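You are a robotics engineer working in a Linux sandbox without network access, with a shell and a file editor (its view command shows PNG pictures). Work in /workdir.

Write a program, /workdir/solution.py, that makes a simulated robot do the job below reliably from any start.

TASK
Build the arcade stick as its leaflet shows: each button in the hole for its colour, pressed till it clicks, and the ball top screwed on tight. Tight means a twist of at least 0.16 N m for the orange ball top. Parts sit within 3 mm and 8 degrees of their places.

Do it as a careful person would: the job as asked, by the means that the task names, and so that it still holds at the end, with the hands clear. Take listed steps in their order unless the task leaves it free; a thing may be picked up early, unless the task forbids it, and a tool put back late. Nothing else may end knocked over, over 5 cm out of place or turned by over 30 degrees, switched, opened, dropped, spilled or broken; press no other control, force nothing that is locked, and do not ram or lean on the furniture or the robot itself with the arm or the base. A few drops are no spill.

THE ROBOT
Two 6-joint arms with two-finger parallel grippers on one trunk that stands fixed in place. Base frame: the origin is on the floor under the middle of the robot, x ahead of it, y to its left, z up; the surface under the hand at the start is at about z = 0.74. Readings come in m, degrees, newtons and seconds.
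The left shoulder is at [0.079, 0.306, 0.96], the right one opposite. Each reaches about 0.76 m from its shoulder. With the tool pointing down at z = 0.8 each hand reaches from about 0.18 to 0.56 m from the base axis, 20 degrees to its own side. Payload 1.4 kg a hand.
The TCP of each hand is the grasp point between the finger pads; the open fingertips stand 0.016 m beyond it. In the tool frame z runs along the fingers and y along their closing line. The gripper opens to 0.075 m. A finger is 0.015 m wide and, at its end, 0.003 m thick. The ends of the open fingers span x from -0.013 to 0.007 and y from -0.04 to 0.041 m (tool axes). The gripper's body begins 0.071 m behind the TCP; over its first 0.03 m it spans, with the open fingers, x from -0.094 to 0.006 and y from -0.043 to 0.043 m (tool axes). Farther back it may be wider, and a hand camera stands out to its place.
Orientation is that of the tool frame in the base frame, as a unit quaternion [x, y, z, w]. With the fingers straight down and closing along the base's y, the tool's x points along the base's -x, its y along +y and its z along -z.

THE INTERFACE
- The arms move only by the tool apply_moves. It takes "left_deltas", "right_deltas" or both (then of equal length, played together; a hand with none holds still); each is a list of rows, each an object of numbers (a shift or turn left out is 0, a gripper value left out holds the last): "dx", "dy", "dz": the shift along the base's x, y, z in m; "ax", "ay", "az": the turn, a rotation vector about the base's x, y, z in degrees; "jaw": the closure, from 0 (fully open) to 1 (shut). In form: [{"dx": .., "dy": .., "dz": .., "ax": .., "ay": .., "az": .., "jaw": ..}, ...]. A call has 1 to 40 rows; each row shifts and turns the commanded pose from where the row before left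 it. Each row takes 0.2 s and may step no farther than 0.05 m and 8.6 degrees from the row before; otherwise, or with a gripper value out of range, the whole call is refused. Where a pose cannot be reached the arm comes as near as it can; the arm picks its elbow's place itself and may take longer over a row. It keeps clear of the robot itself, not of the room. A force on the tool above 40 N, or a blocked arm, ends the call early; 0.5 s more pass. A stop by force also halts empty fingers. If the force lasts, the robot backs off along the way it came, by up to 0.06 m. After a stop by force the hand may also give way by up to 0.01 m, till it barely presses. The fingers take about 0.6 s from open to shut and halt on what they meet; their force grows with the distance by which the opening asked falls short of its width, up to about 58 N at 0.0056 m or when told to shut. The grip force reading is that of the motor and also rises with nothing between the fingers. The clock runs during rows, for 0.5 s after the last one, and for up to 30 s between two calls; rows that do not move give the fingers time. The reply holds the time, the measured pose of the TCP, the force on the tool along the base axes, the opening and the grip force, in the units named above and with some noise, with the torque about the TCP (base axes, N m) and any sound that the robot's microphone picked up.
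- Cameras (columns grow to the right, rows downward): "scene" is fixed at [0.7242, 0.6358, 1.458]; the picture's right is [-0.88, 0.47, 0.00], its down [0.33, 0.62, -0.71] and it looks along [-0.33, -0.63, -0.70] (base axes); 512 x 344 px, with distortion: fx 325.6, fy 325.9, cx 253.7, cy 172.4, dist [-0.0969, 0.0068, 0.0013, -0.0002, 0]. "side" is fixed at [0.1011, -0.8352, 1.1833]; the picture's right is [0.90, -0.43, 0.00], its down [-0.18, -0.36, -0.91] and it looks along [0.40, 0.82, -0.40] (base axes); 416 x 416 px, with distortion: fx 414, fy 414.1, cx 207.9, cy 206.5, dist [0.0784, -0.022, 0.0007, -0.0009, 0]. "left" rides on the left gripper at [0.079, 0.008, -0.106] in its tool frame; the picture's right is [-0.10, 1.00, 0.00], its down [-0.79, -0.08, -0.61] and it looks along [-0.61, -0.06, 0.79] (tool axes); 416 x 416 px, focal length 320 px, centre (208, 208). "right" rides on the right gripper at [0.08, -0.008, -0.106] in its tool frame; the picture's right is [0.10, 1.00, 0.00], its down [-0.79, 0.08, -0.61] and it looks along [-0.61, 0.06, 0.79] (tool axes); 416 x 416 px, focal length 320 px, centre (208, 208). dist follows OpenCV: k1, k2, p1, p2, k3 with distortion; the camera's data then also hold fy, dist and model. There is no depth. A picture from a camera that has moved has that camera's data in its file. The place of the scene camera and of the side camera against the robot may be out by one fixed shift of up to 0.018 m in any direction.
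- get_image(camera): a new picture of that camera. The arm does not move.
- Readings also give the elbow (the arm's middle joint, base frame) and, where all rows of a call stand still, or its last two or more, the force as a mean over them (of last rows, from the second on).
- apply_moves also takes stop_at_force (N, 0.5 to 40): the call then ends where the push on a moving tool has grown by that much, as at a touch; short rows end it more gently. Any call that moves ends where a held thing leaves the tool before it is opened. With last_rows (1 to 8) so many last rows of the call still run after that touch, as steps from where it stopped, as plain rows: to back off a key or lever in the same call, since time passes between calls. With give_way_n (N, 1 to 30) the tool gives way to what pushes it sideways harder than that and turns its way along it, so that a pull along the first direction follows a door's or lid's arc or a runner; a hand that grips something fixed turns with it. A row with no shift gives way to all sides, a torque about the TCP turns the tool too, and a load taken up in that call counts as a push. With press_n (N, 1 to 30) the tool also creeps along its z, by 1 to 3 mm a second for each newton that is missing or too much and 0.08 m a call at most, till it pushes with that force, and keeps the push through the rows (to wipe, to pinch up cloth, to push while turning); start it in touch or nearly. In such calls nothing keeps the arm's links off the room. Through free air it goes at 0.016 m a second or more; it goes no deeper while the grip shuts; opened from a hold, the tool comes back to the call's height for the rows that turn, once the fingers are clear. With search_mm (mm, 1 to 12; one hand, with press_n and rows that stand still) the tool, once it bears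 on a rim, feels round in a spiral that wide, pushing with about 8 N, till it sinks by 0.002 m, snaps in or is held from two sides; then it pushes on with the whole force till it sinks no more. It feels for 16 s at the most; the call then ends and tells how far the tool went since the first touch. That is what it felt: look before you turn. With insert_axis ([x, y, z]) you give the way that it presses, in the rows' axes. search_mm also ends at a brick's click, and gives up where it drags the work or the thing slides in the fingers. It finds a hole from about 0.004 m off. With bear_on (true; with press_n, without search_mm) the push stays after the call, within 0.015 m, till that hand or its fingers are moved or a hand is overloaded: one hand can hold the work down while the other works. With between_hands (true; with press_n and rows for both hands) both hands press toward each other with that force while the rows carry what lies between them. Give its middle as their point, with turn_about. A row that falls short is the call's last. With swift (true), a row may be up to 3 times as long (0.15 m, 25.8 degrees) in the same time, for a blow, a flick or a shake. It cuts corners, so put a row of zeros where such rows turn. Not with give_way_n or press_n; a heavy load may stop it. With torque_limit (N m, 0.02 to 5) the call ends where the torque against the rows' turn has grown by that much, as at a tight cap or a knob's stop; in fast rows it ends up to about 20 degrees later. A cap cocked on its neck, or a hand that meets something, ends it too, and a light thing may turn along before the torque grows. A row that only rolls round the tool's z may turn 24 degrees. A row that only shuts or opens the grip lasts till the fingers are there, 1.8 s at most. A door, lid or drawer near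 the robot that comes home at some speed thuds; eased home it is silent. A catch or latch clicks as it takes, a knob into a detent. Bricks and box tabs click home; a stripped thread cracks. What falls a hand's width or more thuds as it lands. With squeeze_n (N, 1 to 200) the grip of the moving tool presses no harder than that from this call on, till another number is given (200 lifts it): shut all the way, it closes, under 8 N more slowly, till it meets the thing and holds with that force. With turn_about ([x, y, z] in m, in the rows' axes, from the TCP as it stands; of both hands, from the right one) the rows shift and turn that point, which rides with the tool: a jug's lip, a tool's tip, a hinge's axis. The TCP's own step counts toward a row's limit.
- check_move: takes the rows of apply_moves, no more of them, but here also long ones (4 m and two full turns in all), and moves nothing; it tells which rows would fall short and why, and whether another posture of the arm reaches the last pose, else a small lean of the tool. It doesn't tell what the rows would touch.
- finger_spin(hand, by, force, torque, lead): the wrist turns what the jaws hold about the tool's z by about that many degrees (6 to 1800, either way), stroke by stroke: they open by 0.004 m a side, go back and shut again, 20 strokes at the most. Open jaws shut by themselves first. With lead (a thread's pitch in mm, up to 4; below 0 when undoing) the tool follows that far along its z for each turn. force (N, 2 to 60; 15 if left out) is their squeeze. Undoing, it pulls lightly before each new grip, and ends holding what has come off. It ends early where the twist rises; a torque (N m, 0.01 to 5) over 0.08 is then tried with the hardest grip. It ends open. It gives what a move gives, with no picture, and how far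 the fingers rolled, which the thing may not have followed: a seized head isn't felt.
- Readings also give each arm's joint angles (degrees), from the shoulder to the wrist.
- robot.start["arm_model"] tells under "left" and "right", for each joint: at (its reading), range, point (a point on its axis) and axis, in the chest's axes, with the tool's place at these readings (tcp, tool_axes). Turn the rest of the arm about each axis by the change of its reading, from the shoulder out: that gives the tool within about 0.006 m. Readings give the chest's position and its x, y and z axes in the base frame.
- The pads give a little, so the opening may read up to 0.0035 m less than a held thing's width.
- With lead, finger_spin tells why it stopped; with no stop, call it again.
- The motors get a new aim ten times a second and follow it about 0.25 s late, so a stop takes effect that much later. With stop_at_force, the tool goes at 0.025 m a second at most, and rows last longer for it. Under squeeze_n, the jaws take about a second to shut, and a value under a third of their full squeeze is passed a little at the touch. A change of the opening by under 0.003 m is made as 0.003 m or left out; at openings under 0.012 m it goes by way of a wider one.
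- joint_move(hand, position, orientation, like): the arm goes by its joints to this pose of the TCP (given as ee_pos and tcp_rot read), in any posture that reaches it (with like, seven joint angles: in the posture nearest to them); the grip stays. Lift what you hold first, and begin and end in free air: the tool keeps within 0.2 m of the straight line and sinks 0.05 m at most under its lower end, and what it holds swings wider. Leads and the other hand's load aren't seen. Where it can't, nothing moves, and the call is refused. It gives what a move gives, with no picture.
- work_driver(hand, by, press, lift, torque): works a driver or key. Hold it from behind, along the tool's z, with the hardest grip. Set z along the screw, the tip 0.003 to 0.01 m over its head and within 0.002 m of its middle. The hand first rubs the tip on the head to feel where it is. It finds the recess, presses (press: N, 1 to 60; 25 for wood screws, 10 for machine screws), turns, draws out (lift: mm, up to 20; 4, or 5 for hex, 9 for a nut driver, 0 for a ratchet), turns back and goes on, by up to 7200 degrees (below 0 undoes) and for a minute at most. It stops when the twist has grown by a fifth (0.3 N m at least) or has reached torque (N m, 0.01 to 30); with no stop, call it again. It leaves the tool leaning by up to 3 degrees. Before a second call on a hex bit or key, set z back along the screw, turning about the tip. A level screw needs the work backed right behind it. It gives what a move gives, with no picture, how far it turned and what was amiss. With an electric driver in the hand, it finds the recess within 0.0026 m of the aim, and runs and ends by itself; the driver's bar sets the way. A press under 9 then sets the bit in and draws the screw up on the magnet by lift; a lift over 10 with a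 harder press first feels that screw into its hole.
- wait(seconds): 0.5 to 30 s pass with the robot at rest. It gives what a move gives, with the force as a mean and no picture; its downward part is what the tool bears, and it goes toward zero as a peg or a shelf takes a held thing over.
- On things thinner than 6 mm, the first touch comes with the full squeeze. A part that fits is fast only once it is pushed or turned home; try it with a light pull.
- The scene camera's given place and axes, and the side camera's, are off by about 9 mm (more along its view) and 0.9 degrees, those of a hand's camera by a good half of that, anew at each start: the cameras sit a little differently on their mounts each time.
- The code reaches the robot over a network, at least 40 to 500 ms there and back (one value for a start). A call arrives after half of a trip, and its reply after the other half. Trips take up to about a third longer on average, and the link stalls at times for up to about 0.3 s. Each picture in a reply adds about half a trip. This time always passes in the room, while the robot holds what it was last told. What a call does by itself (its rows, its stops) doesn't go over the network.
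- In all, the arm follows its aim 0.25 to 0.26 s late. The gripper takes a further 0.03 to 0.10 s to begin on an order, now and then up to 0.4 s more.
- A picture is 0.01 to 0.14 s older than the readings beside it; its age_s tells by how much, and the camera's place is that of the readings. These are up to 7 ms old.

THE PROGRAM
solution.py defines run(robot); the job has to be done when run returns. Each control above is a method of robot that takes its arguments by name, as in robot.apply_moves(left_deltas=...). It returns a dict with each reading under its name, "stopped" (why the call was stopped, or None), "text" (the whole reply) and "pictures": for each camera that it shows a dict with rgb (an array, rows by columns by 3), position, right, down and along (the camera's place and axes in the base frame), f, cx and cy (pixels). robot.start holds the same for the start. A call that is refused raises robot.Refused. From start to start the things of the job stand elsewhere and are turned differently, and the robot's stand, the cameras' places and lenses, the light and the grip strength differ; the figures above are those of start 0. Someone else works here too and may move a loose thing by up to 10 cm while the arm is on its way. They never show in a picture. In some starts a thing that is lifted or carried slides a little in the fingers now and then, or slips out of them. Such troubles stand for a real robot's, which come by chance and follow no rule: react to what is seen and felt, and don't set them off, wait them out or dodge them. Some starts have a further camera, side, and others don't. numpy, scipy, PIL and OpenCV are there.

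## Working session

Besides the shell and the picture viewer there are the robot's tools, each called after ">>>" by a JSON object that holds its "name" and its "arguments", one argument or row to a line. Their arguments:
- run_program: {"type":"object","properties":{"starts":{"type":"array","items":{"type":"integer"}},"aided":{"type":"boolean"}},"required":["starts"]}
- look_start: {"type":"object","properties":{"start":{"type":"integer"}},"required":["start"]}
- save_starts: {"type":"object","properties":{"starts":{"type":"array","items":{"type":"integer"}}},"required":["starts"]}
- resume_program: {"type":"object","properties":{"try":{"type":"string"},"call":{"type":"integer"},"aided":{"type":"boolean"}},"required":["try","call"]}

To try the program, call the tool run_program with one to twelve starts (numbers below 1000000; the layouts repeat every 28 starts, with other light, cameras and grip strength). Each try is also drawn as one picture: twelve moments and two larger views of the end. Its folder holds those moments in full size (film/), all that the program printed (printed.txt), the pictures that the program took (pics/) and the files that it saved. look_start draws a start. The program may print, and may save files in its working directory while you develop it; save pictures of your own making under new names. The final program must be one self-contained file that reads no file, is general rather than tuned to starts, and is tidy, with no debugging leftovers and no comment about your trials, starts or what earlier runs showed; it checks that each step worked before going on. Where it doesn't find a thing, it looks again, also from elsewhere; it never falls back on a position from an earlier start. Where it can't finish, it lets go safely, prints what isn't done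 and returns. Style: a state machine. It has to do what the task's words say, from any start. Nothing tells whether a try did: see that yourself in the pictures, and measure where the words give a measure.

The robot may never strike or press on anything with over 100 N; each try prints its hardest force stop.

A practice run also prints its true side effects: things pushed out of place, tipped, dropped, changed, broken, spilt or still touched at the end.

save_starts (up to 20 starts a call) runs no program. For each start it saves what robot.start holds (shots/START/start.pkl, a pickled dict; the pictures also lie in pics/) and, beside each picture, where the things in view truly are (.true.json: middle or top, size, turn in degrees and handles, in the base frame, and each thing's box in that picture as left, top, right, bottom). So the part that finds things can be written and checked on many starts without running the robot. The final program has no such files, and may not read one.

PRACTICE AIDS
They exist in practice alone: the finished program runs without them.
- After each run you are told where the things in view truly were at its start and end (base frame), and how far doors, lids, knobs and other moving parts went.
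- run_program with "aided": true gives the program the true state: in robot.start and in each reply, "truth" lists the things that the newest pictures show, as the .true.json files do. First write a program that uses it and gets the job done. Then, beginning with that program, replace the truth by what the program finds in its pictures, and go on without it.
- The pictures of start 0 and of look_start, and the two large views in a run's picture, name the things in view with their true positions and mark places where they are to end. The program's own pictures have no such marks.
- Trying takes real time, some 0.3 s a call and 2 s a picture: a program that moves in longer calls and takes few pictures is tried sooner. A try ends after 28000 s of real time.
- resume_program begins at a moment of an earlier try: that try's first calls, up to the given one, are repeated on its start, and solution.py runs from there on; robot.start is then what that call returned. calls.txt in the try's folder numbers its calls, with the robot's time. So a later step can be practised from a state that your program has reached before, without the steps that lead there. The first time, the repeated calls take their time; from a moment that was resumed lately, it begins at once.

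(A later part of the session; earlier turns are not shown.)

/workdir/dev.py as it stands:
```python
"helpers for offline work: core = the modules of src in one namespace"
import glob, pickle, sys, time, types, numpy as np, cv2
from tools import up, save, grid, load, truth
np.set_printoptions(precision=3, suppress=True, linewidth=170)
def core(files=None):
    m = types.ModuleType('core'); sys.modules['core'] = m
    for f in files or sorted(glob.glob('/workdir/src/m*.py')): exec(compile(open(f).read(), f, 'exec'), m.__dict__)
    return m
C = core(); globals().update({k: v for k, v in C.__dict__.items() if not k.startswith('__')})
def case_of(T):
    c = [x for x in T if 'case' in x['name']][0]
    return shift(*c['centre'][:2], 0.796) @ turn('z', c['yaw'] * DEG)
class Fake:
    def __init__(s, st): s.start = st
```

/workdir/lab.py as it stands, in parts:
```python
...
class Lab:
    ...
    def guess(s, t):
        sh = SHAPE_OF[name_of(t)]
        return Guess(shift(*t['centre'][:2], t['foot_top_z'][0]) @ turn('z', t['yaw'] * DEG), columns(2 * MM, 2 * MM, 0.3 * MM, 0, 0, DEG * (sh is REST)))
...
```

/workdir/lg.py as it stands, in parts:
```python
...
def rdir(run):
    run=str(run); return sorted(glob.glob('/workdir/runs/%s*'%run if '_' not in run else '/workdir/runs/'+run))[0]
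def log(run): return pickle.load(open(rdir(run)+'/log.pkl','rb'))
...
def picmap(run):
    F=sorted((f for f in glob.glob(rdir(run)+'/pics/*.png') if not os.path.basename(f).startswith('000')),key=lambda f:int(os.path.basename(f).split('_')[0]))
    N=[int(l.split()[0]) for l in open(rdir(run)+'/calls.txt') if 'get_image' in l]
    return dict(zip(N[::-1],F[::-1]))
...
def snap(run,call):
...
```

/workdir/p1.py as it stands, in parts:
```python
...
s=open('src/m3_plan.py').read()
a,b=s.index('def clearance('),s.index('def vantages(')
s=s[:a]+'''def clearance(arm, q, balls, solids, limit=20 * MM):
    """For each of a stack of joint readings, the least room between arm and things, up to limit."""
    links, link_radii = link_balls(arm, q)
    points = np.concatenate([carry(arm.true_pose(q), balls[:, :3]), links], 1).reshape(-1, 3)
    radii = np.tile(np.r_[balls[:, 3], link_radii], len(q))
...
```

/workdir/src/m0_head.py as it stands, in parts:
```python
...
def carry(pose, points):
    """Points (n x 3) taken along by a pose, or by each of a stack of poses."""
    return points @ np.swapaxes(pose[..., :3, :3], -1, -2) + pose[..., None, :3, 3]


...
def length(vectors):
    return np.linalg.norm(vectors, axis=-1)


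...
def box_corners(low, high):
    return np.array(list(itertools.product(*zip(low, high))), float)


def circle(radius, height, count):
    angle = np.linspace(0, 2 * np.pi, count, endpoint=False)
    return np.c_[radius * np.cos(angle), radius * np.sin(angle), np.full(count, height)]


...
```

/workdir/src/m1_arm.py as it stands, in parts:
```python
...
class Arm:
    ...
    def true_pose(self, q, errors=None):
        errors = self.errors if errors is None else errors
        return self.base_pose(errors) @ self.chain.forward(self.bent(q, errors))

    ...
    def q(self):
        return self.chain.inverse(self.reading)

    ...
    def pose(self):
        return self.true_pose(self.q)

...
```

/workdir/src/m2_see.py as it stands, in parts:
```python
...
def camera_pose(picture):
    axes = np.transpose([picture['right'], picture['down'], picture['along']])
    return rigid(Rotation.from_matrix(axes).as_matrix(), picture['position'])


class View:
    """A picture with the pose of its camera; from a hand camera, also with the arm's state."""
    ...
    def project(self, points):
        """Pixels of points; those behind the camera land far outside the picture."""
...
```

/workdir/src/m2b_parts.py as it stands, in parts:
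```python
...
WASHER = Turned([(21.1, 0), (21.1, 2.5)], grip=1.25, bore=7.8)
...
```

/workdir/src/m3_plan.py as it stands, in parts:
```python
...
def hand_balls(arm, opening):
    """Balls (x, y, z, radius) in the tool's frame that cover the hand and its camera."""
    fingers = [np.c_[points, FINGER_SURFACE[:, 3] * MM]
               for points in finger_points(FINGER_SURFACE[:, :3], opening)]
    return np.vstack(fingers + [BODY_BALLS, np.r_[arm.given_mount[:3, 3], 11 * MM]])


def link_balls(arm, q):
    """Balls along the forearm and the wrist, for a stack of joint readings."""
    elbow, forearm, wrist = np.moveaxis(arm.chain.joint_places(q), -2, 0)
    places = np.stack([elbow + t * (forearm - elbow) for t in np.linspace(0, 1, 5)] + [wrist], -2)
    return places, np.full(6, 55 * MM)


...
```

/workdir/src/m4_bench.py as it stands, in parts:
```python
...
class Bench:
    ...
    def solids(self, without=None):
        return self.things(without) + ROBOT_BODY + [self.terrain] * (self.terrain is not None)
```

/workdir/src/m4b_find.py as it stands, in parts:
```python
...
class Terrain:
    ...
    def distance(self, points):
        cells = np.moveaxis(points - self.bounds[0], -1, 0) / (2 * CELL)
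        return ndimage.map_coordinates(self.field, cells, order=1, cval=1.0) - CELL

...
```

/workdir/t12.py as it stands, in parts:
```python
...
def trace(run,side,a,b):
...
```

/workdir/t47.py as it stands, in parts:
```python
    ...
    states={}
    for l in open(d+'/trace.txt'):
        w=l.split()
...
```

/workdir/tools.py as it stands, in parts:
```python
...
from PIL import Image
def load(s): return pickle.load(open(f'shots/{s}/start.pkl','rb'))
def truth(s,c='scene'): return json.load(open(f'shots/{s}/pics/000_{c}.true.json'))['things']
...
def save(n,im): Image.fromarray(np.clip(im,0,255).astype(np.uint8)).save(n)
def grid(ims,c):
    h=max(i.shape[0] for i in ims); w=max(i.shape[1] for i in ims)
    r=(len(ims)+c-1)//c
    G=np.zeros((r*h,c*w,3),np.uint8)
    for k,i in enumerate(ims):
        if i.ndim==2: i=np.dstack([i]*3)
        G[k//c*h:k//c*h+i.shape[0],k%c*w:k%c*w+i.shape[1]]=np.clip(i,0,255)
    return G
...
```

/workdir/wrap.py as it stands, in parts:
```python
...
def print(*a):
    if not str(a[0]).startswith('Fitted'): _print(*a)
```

View /workdir/v/a.png

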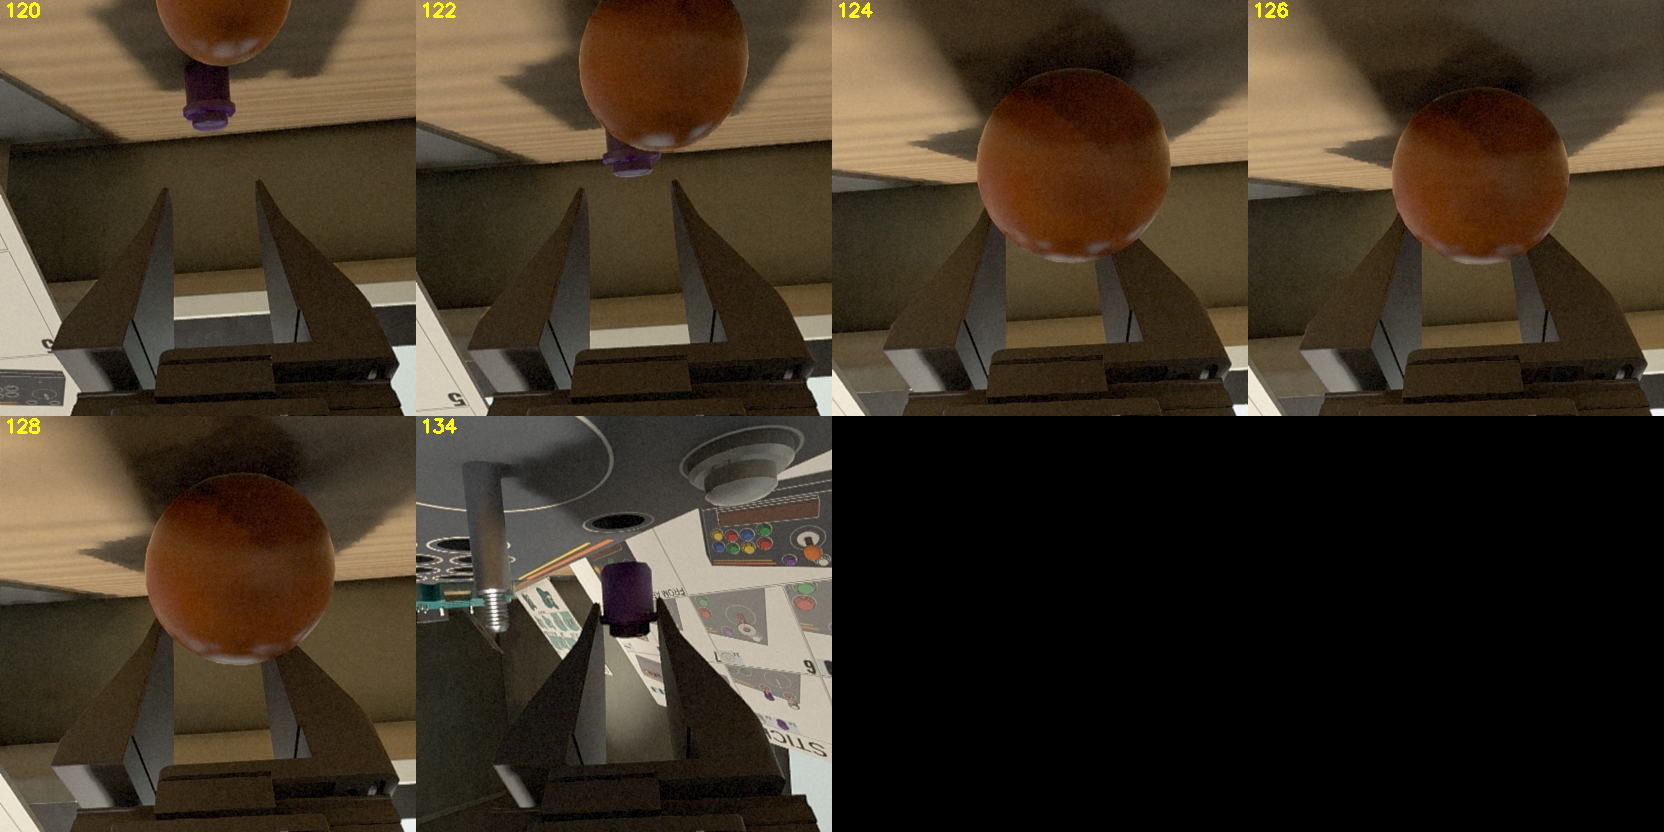

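```bash
cd /workdir; cat > t53.py <<'E'
from lg import *
run='036_start56'; b=snap(run,118); arm=b.hands[0].arm; L=b.L
w=next(p for p in b.bench.loose if p.shape is WASHER); print(w.guess.pose[:3,3], WASHER.height, WASHER.width, b.bench.rack)
for i in range(119,132):
    b.link.state.update(L[i][2]); q=arm.q
    balls=hand_balls(arm,arm.opening); P=carry(arm.true_pose(q),balls[:,:3]); links,lr=link_balls(arm,q[None])
    P=np.vstack([P,links[0]]); r=np.r_[balls[:,3],lr]
    d=np.min([s.distance(P) for s in w.shape.solids(w.guess.pose)],0)-r
    k=np.argsort(d)[:3]; print(i,[(int(j)-len(P),round(d[j]*1e3,1),P[j].round(3)) for j in k])
E
python3 t53.py; cat src/m1_arm.py
```

```text
[0.581 0.176 0.754] 0.0025 0.0422 [[1.    0.    0.    0.581]
 [0.    1.    0.    0.176]
 [0.    0.    1.    0.754]
 [0.    0.    0.    1.   ]]
119 [(-7, np.float64(43.6), array([0.582, 0.142, 0.809])), (-8, np.float64(62.7), array([0.587, 0.135, 0.827])), (-9, np.float64(77.7), array([0.594, 0.135, 0.843]))]
120 [(-7, np.float64(43.6), array([0.582, 0.142, 0.809])), (-8, np.float64(62.7), array([0.587, 0.135, 0.827])), (-9, np.float64(77.7), array([0.594, 0.135, 0.843]))]
121 [(-7, np.float64(24.4), array([0.598, 0.138, 0.786])), (-8, np.float64(44.2), array([0.604, 0.131, 0.803])), (-9, np.float64(58.9), array([0.61 , 0.131, 0.819]))]
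122 [(-7, np.float64(24.4), array([0.598, 0.138, 0.786])), (-8, np.float64(44.2), array([0.604, 0.131, 0.803])), (-9, np.float64(58.9), array([0.61 , 0.131, 0.819]))]
123 [(-7, np.float64(12.0), array([0.608, 0.142, 0.763])), (-8, np.float64(28.6), array([0.613, 0.134, 0.78 ])), (-9, np.float64(41.7), array([0.62 , 0.135, 0.797]))]
124 [(-7, np.float64(12.0), array([0.608, 0.142, 0.763])), (-8, np.float64(28.6), array([0.613, 0.134, 0.78 ])), (-9, np.float64(41.7), array([0.62 , 0.135, 0.797]))]
125 [(-7, np.float64(8.5), array([0.602, 0.143, 0.763])), (-8, np.float64(26.0), array([0.608, 0.135, 0.781])), (-9, np.float64(39.5), array([0.615, 0.135, 0.797]))]
126 [(-7, np.float64(8.5), array([0.602, 0.143, 0.763])), (-8, np.float64(26.0), array([0.608, 0.135, 0.781])), (-9, np.float64(39.5), array([0.615, 0.135, 0.797]))]
127 [(-7, np.float64(12.1), array([0.607, 0.143, 0.766])), (-8, np.float64(29.9), array([0.612, 0.135, 0.784])), (-9, np.float64(43.5), array([0.619, 0.135, 0.8  ]))]
128 [(-7, np.float64(12.1), array([0.607, 0.143, 0.766])), (-8, np.float64(29.9), array([0.612, 0.135, 0.784])), (-9, np.float64(43.5), array([0.619, 0.135, 0.8  ]))]
129 [(-7, np.float64(12.0), array([0.606, 0.141, 0.765])), (-8, np.float64(29.3), array([0.612, 0.134, 0.782])), (-9, np.float64(42.6), array([0.618, 0.134, 0.798]))]
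130 [(-7, np.float64(11.9), array([0.606, 0.141, 0.765])), (-8, np.float64(29.2), array([0.611, 0.134, 0.782])), (-9, np.float64(42.6), array([0.618, 0.134, 0.798]))]
131 [(-7, np.float64(38.2), array([0.582, 0.143, 0.804])), (-8, np.float64(57.3), array([0.588, 0.135, 0.822])), (-9, np.float64(72.3), array([0.595, 0.136, 0.838]))]
# ---------------------------------------------------------------------------------------------
# The arms: kinematics, calibration and motion

LEAST_BEND = 14 * DEG      # with a straighter elbow, the arm does not come to rest


class Chain:
    """The nominal kinematics of an arm. Points in the arm's plane are complex: reach + i height."""

    def __init__(self, start, side):
        model = start['arm_model'][side]
        joints = [0, 1, 3, 4, 5, 6]
        chest = rigid(np.transpose(start['chest axes']), start['chest position'])
        points = carry(chest, np.array(model['point'])[joints])
        sense = np.array([-np.sign(model['axis'][0][2]), 1, 1, 1, 1, 1])
        at = np.array(model['at'])[joints] * sense * DEG
        axis = chest[:3, :3] @ model['axis'][5]
        wrist = points[4] + axis * ((points[5] - points[4]) @ axis)
        self.limits = np.sort(np.array(model['range'])[joints].T * sense * DEG, axis=0)
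        self.base = points[0] * [1, 1, 0]
        flat = carry(turn('z', at[0]), np.vstack([points[1:4], wrist]) - self.base) @ [1, 0, 1j]
        self.shoulder = flat[0]
        self.links = np.diff(flat) * np.exp(1j * np.cumsum(at[1:4]))
        self.first_pose = chest @ rigid(np.transpose(model['tool_axes']), model['tcp'])
        self.hand = -carry(invert(self.first_pose), wrist[None])[0]

    def flat_joints(self, q):
        """The elbow, the forearm's end and the wrist's middle in the arm's plane."""
        return self.shoulder + np.cumsum(self.links * np.exp(-1j * np.cumsum(q[..., 1:4], -1)), -1)

    def joint_places(self, q):
        flat, heading = self.flat_joints(q), -q[..., :1]
        return self.base + np.stack([flat.real * np.cos(heading), flat.real * np.sin(heading),
                                     flat.imag], -1)

    def forward(self, q):
        return (rigid(np.eye(3), self.joint_places(q)[..., 2, :]) @ turn('z', -q[..., 0])
                @ turn('y', q[..., 1:4].sum(-1) - np.pi) @ turn('x', q[..., 4] - np.pi / 2)
                @ turn('z', q[..., 5]) @ FINGERS_DOWN @ shift(*self.hand))

    def inverse(self, pose, least_bend=0.0):
        """The joint angles for a pose; out of reach, those with the elbow at its least bend."""
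        wrist = pose[..., :3, 3] - pose[..., :3, :3] @ self.hand - self.base
        q1 = -np.arctan2(wrist[..., 1], wrist[..., 0])
        m = turn('z', q1) @ pose @ FINGERS_DOWN
        total = np.arctan2(m[..., 0, 2], m[..., 2, 2]) + np.pi
        q5 = np.pi / 2 - np.arcsin(np.clip(m[..., 1, 2], -1, 1))
        q6 = np.arctan2(m[..., 1, 0], m[..., 1, 1])
        upper, fore, last = self.links
        span = length(wrist[..., :2]) + 1j * wrist[..., 2] - last * np.exp(-1j * total)
        span = span - self.shoulder
        bend = (abs(span) ** 2 - abs(upper) ** 2 - abs(fore) ** 2) / (2 * abs(upper * fore))
        q3 = np.angle(fore / upper) + np.arccos(np.clip(bend, -1, np.cos(least_bend)))
        q2 = np.angle((upper + fore * np.exp(-1j * q3)) / span)
        return np.stack([q1, q2, q3, total - q2 - q3, q5, q6], -1)

    def slack(self, q):
        """How far the joints are from their limits, and the elbow from being nearly straight."""
        to_limits = np.minimum(q - self.limits[0], self.limits[1] - q).min(-1)
        bend = q[..., 2] - np.angle(self.links[1] / self.links[0])
        return np.minimum(to_limits, (bend - LEAST_BEND) / 2)

    def gravity(self, q):
        """Rough torques (N m) of the arm's weight on its joints 2 to 5."""
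        elbow, forearm, wrist = np.moveaxis(self.flat_joints(q).real, -1, 0)
        lean, roll = q[..., 1:4].sum(-1), q[..., 4]
        hand = wrist + 0.069 * np.sin(lean) * np.sin(roll)
        joints = [self.shoulder.real, elbow, forearm]
        masses = [(1.0, (joints[0] + elbow) / 2), (0.9, (elbow + forearm) / 2),
                  (0.4, (forearm + wrist) / 2), (1.05, hand)]
        torques = [sum(m * (r - joints[k]) for m, r in masses[k:]) for k in range(3)]
        return 9.81 * np.stack(torques + [-1.05 * 0.069 * np.cos(lean) * np.cos(roll)], -1)


# What lies between an arm's readings and its true pose: a step of its base, offsets of its six
# joints, the give of joints 2 to 5 per N m, and a step of its camera on the tool.
BASE, OFFSETS, GIVE, MOUNT = slice(0, 6), slice(6, 12), slice(12, 16), slice(16, 22)
ERROR_MEAN = np.r_[0, 0, 0, 0, -0.9 * DEG, 0, np.zeros(6),
                   np.array([0.05, 0.02, 0.33, 0.65]) * DEG, np.zeros(6)]
ERROR_SPREAD = np.r_[[4 * MM] * 3, np.array([0.25, 0.4, 0.4]) * DEG,
                     np.array([0.4, 0.5, 0.4, 3.3, 1.8, 3.0, 0.02, 0.04, 0.12, 0.15]) * DEG,
                     [5 * MM] * 3, [0.5 * DEG] * 3]
UNMODELLED = np.r_[[0.4 * MM] * 3, [0.07 * DEG] * 3]
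BACKLASH = 0.1 * DEG
CAMERA_PLACES = {'left': (0.0795, 0.0078, -0.1063), 'right': (0.0795, -0.0078, -0.1063)}
STIFFNESS = np.array([80, 80, 80, 10, 10, 10])   # of the joints' servos, N m per radian


class Arm:
    """One arm. Poses are true ones unless they are called readings."""

    def __init__(self, link, side):
        self.link, self.side = link, side
        self.chain = Chain(link.state, side)
        camera = camera_pose(link.state['pictures'][side])
        self.given_mount = rigid((invert(self.chain.first_pose) @ camera)[:3, :3], CAMERA_PLACES[side])
        # The pictures give the camera's place with a small, fixed offset against the readings.
        self.picture_offset = (camera - self.chain.first_pose @ self.given_mount)[:3, 3]
        self.pivot = tool_pose(self.chain.base + [0.29, 0, 0.8], 0, 0)
        self.errors, self.error_spread = ERROR_MEAN.copy(), np.diag(ERROR_SPREAD)
        self.sightings, self.finger_fit, self.calibrated = [], None, False
        self.command, self.in_step = self.reading, False
        self.shunned = []      # poses of the tool at which something has gone wrong

    # -- the error model

    def bent(self, q, errors):
        give = errors[..., GIVE] * self.chain.gravity(q)
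        return q + errors[..., OFFSETS] + np.pad(give, [(0, 0)] * (give.ndim - 1) + [(1, 1)])

    def base_pose(self, errors):
        """The arm's base, which is set so that the tool is about right at the pivot."""
        there = self.chain.forward(self.bent(self.chain.inverse(self.pivot), errors))
        return (displaced(rigid(np.eye(3), self.pivot[:3, 3]), errors[..., BASE])
                @ rigid(np.eye(3), -there[..., :3, 3]))

    def true_pose(self, q, errors=None):
        errors = self.errors if errors is None else errors
        return self.base_pose(errors) @ self.chain.forward(self.bent(q, errors))

    def joints_for(self, pose):
        """The joint readings at which the tool truly has the pose."""
        wanted = self.chain.inverse(invert(self.base_pose(self.errors)) @ pose)
        q = wanted - self.errors[OFFSETS]
        for _ in range(2):
            q = q + wanted - self.bent(q, self.errors)
        return q

    def slack(self, q):
        bend = self.bent(q, self.errors)[..., 2] - np.angle(self.chain.links[1] / self.chain.links[0])
        return np.minimum(self.chain.slack(q), (bend - 10 * DEG) / 2)

    def mount(self, errors=None):
        return displaced(self.given_mount, (self.errors if errors is None else errors)[..., MOUNT])

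    def camera(self, q, errors=None):
        return self.true_pose(q, errors) @ self.mount(errors)

    def play(self, q):
        """Steps of the camera (as columns) that the error model cannot foresee."""
        camera, tool = self.camera(q)[:3, 3], self.true_pose(q)[:3, 3]
        return np.c_[transfer(tool, camera) * UNMODELLED,
                     transfer(self.chain.base, camera)[:, 5] * BACKLASH]

    def doubt(self, q):
        """Steps of the camera (as columns) that span all that is unknown about its pose."""
        trials = self.camera(q, self.errors + 0.1 * self.error_spread.T)
        return np.c_[10 * step_between(self.camera(q), trials).T, self.play(q)]

    def calibrate(self, case, case_spread):
        """Fits the errors to the sightings of the case and of the fingers; returns the case's pose."""
        q = np.array([s.q for s in self.sightings])
        seen = case @ np.array([s.camera for s in self.sightings])
        weights = np.array([np.linalg.inv(np.linalg.cholesky(s.noise)) for s in self.sightings])
        spread = np.r_[ERROR_SPREAD, case_spread]
        mean = np.r_[ERROR_MEAN, np.zeros(6)]

        def misfits(x):
            x = x * spread + mean
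            moved = displaced(case, x[:, None, 22:]) @ invert(case) @ seen
            steps = step_between(moved, self.camera(q, x[:, None, :22]))
            steps = (weights @ steps[..., None])[..., 0]
            if self.finger_fit is None:
                return steps
            mount, weight = self.finger_fit
            fingers = step_between(mount, self.mount(x[:, :22])) @ weight.T
            return np.concatenate([steps, fingers[:, None]], 1)

        x = np.zeros(len(mean))
        for tolerance in (1e4, 1e4, 100, 30, 30, 30):
            trials = misfits(x + 1e-3 * np.eye(len(x) + 1, len(x), -1))
            trust = 1 / np.sqrt(1 + (trials[0] ** 2).sum(-1, keepdims=True) / tolerance)
            slope = ((trials[1:] - trials[0]) * trust / 1e-3).reshape(len(x), -1)
            information = slope @ slope.T + np.eye(len(x))
            x = x - np.linalg.solve(information, slope @ (trials[0] * trust).ravel() + x)
        self.errors = (x * spread + mean)[:22]
        self.error_spread = ERROR_SPREAD[:, None] * np.linalg.cholesky(
            np.linalg.inv(information)[:22, :22])
        self.misfits = length(trials[0])
        self.calibrated = (self.misfits < 4).sum() > max(5, 0.7 * len(self.misfits))
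        return displaced(case, x[22:] * case_spread)

    # -- readings

    def read(self, name):
        return self.link.state[f'{self.side}_{name}']

    @property
    def reading(self):
        return rigid(Rotation.from_quat(self.read('tcp_rot')).as_matrix(), self.read('ee_pos'))

    @property
    def q(self):
        return self.chain.inverse(self.reading)

    @property
    def pose(self):
        return self.true_pose(self.q)

    @property
    def opening(self):
        return self.read('gripper_width')

    # -- motion

    def rows(self, steps, opening=None, **options):
        """Plays steps of the commanded pose; returns why they were stopped, if they were.

        The robot rounds each row, so what is lost in one is made up in the next.
        """
        rows, wanted, command = [], self.command, self.command
        for step in steps:
            wanted = displaced(wanted, step)
            reachable = self.chain.forward(self.chain.inverse(wanted, LEAST_BEND))
            row = np.rint(step_between(command, reachable) / ROW_UNITS / ROW_GRAIN) * ROW_GRAIN
            command = displaced(command, row * ROW_UNITS)
            rows.append(dict(zip(('dx', 'dy', 'dz', 'ax', 'ay', 'az'), row.round(4).tolist())))
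        if opening is not None:
            rows[0]['jaw'] = float(np.clip(1 - opening / FULL_OPENING, 0, 1))
        for first in range(0, len(rows), 40):
            reply = self.link.call('apply_moves', **{f'{self.side}_deltas': rows[first:first + 40]},
                                   **options)
            stopped = reply['stopped'] or 'out of reach' in reply['text'] and 'falls short'
            if stopped:
                self.command, self.in_step = self.reading, False
                return stopped
        self.command = command
        return None

    def get_in_step(self):
        """In free air, makes the robot's commanded pose and the one kept here the same again."""
        if not self.in_step:
            self.command = self.reading
            self.link.call('joint_move', hand=self.side, position=self.read('ee_pos'),
                           orientation=self.read('tcp_rot'), like=self.read('joint angles'))
            self.in_step = True

    def follow(self, path, stride=40 * MM, swing=7 * DEG, **options):
        """Goes through the joint readings of the path."""
        steps, last = [], self.command
        for pose in self.chain.forward(np.atleast_2d(path)):
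            step = step_between(last, pose)
            count = int(max(length(step[:3]) / stride, length(step[3:]) / swing)) + 1
            steps += [step / count] * count
            last = pose
        return self.rows(steps, **options)

    def go(self, pose, **options):
        """Commands a pose nearby; friction leaves the tool a little short of it."""
        return self.follow(self.joints_for(pose), **options)

    def descend(self, pose, **options):
        """Goes on down slowly, sideways first. The tool keeps its lag, so it ends at the pose."""
        step = step_between(self.reading, self.chain.forward(self.joints_for(pose)))
        count = max(int(abs(step[2]) / (2.5 * MM)), 1) + 1
        level = step * [1, 1, 0, 1, 1, 1]
        early = min(count, int(max(length(level[:3]) / (2 * MM), length(level[3:]) / DEG)) + 1)
        return self.rows([(step - level) / count + level * (k < early) / early for k in range(count)],
                         **options)

    def bear(self, poses, forces, **options):
        """Goes through poses at which the tool is held up, and pushes there with the forces."""
        q = self.joints_for(poses)
        nudged = self.chain.forward(q[:, None] + 1e-4 * np.eye(6))[..., :3, 3]
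        levers = (nudged - self.chain.forward(q)[:, None, :3, 3]) / 1e-4
        torques = (levers @ np.asarray(forces)[..., None])[..., 0]
        return self.follow(q + torques / STIFFNESS, **options)

    def grip(self, opening, **options):
        """Works the fingers where the tool is, with no pull left in the joints."""
        lag = step_between(self.command, self.reading)
        count = int(max(length(lag[:3]) / (30 * MM), length(lag[3:]) / (7 * DEG))) + 1
        self.rows([lag / count] * count)
        return self.rows([np.zeros(6)], opening=opening, **options)


ROW_UNITS = np.array([1, 1, 1, DEG, DEG, DEG])
ROW_GRAIN = np.repeat([1e-4, 0.01], 3)
FULL_OPENING = 75 * MM


class Link:
    """The robot, with its newest readings and what its microphone has picked up."""

    def __init__(self, robot):
        self.robot, self.state, self.sounds = robot, dict(robot.start), []

    def call(self, name, **arguments):
        reply = getattr(self.robot, name)(**arguments)
        self.state.update(reply)
        if reply.get('heard'):
            self.sounds.append(str(reply['heard']))
        return reply
```

```bash
cd /workdir; cat > t54.py <<'E'
from lg import *
# natural moves: things whose place changes although they have not been taken yet
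for d in sorted(sum((glob.glob('/workdir/runs/%s*'%r) for r in sys.argv[1:]),[])):
    run=d.split('/')[-1]
    try: L=log(run)
    except Exception: continue
    T0=L[0][2].get('truth')
    if not T0: continue
    tr=[l.split() for l in open(d+'/trace.txt') if ' colour ' not in l]
    def state(i):
        s=[t[1] for t in tr if '-' in t[0] and int(t[0].split('-')[0])<i<=int(t[0].split('-')[1])]
        n=[' '.join(t[t.index('===')+1:][:2]) for t in tr if '===' in t and int(t[0].split('-')[0])<i]
        return s[:1],n[-1:]
    known={}
    for t in T0: known.setdefault(t['name'],[]).append(t)
    done=set()
    lastseen={}
    for i,x in enumerate(L):
        if x[0]!='get_image': continue
        for t in x[2].get('truth',[]):
            if t['name'] not in known: continue
            c=np.array(t['centre']); k=min(range(len(known[t['name']])),key=lambda k:length(c-known[t['name']][k]['centre'])); o=known[t['name']][k]
            dd=length(c-o['centre'])
            if dd<0.003: lastseen[t['name'],k]=i
            if 0.003<dd<0.12 and abs(c[2]-o['centre'][2])<0.016 and c[2]<0.775 and (t['name'],k) not in done:
                done.add((t['name'],k)); print(run,lastseen.get((t['name'],k)),i,t['name'],'d %.0f'%(dd*1e3),'yaw %.0f'%((t['yaw']-o['yaw']+180)%360-180),'tilt',t['tilt'],*state(i))
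E
python3 t54.py 034 035 036_start56 033 032
```

```text
033_start16 553 563 wooden palm rest d 78 yaw 0 tilt 0 ['reassess'] ['palm rest']
033_start21 437 533 orange ball top d 115 yaw 173 tilt 89 ['reassess'] ['ball top']
033_start24 151 155 small purple arcade button d 69 yaw -1 tilt 0 ['pick'] ['purple button']
033_start27 98 101 small white arcade button d 52 yaw 8 tilt 0 ['pick'] ['white button']
034_start23 385 387 white dust washer d 5 yaw 0 tilt 0 ['pick'] ['dust washer']
034_start26 510 512 wooden palm rest d 59 yaw -1 tilt 0 ['pick'] ['palm rest']
034_start33 117 126 small purple arcade button d 97 yaw 1 tilt 0 ['pick'] ['purple button']
035_start37 97 100 small white arcade button d 68 yaw 8 tilt 0 ['pick'] ['white button']
035_start44 400 407 white dust washer d 3 yaw -5 tilt 0 ['reassess'] ['dust washer']
035_start51 142 149 red arcade button d 56 yaw 21 tilt 0 ['pick'] ['red button']
035_start52 151 156 small purple arcade button d 87 yaw -6 tilt 0 ['pick'] ['purple button']
035_start53 298 308 red arcade button d 95 yaw -66 tilt 83 ['reassess'] ['red button']
035_start53 470 472 orange ball top d 4 yaw -2 tilt 0 ['pick'] ['ball top']
035_start55 446 498 orange ball top d 58 yaw 70 tilt 89 ['study'] ['ball top']
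035_start69 265 271 blue arcade button d 57 yaw -3 tilt 0 ['pick'] ['blue button']
036_start56 124 126 white dust washer d 17 yaw 31 tilt 12 ['pick'] ['purple button']
036_start56 155 166 red arcade button d 58 yaw -57 tilt 180 ['reassess'] ['red button']
036_start56 194 201 green arcade button d 10 yaw 0 tilt 0 ['reassess'] ['red button']
036_start56 253 448 yellow arcade button d 97 yaw 114 tilt 0 ['pick'] ['yellow button']
036_start56 529 531 wooden palm rest d 6 yaw 0 tilt 14 ['pick'] ['shaft cover']
```

```bash
cd /workdir; ls runs/036_start56 runs/036_start56/film | head -40; python3 - <<'E'
import cv2,numpy as np
a=cv2.imread('/workdir/start0/pics/000_side.png'); b=cv2.imread('/workdir/start0/pics/000_scene.png')
print(a.shape,b.shape)
A=cv2.resize(a,None,fx=2.2,fy=2.2,interpolation=cv2.INTER_CUBIC); B=cv2.resize(b,None,fx=2.2,fy=2.2,interpolation=cv2.INTER_CUBIC)
H=max(A.shape[0],B.shape[0]); im=np.hstack([np.pad(x,((0,H-x.shape[0]),(0,0),(0,0))) for x in (A,B)])
cv2.imwrite('/workdir/v/a.png',im)
E
```

```text
runs/036_start56:
calls.txt
film
film.png
fits.pkl
log.pkl
pics
printed.txt
snaps.pkl
solution.py
trace.txt

runs/036_start56/film:
00_0s.png
01_50s.png
02_131s.png
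03_224s.png
04_465s.png
05_717s.png
06_986s.png
07_1224s.png
08_1607s.png
09_1933s.png
10_2499s.png
11_2621s.png
(416, 416, 3) (344, 512, 3)
```

View /workdir/v/a.png

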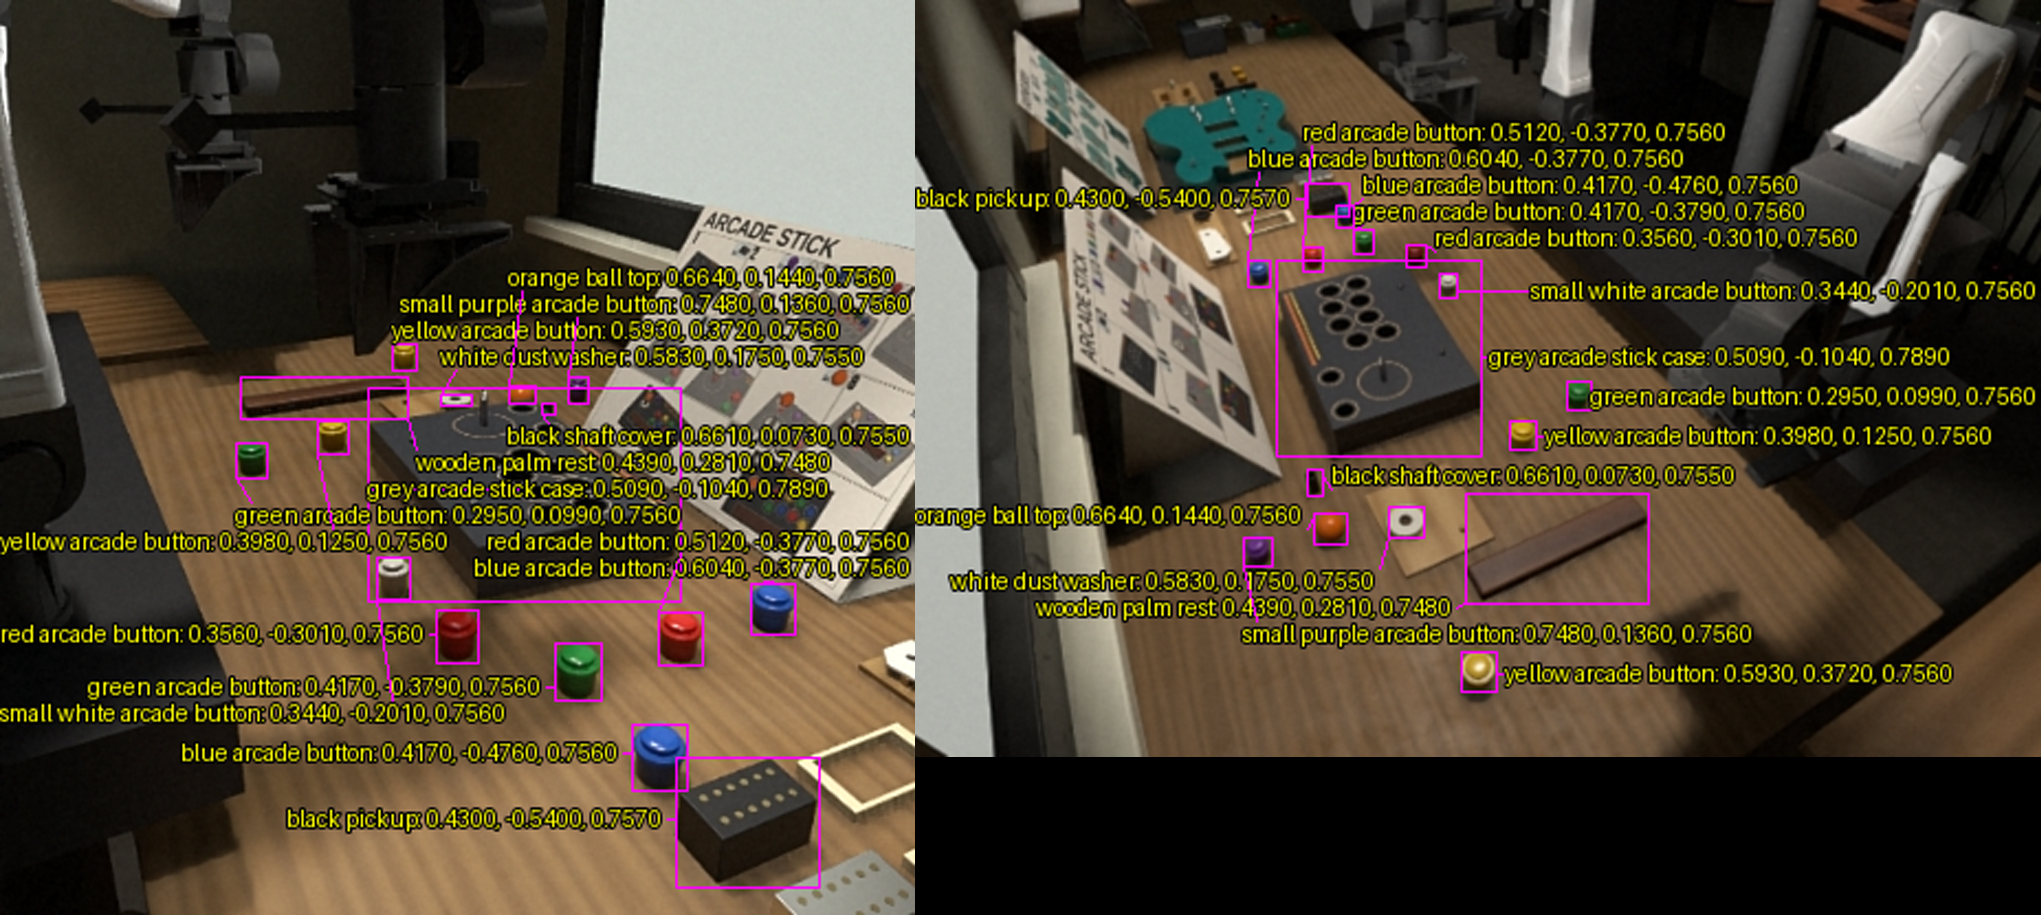

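```bash
cd /workdir; cat dev.py | head -40; cat > t55.py <<'E'
from dev import *
ims=[]
for s in range(40):
    st=pickle.load(open(f'shots/{s}/start.pkl','rb'))
    if 'side' not in st['pictures']: continue
    v=View(st['pictures']['side'])
    for side in ('right',):
        cam=camera_pose(st['pictures'][side]); c=v.project(cam[None,:3,3])[0]
        if not (40<c[0]<376 and 40<c[1]<376): continue
        k=5; M=np.array([[k,0,200-k*c[0]],[0,k,200-k*c[1]]]); im=cv2.warpAffine(v.rgb,M,(400,400),flags=cv2.INTER_CUBIC)
        im=(255*(im/max(np.percentile(im,98),1)).clip(0,1)**0.7).astype(np.uint8)
        C=carry(cam,box_corners((-.012,-.012,-.026),(.012,.012,-.002)))
        U=v.project(C)@M[:,:2].T+M[:,2]
        for i in range(8):
            for j in range(i):
                if bin(i^j).count('1')==1: cv2.line(im,tuple(np.int32(U[i])),tuple(np.int32(U[j])),(255,0,255),1)
        cv2.circle(im,(200,200),3,(0,255,0),-1); cv2.putText(im,str(s),(3,14),0,0.5,(0,255,255),1); ims.append(im)
print(len(ims)); save('v/a.png',grid(ims[:12],4))
E
python3 t55.py
```

```text
"helpers for offline work: core = the modules of src in one namespace"
import glob, pickle, sys, time, types, numpy as np, cv2
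from tools import up, save, grid, load, truth
np.set_printoptions(precision=3, suppress=True, linewidth=170)
def core(files=None):
    m = types.ModuleType('core'); sys.modules['core'] = m
    for f in files or sorted(glob.glob('/workdir/src/m*.py')): exec(compile(open(f).read(), f, 'exec'), m.__dict__)
    return m
C = core(); globals().update({k: v for k, v in C.__dict__.items() if not k.startswith('__')})
def case_of(T):
    c = [x for x in T if 'case' in x['name']][0]
    return shift(*c['centre'][:2], 0.796) @ turn('z', c['yaw'] * DEG)
class Fake:
    def __init__(s, st): s.start = st
29
```

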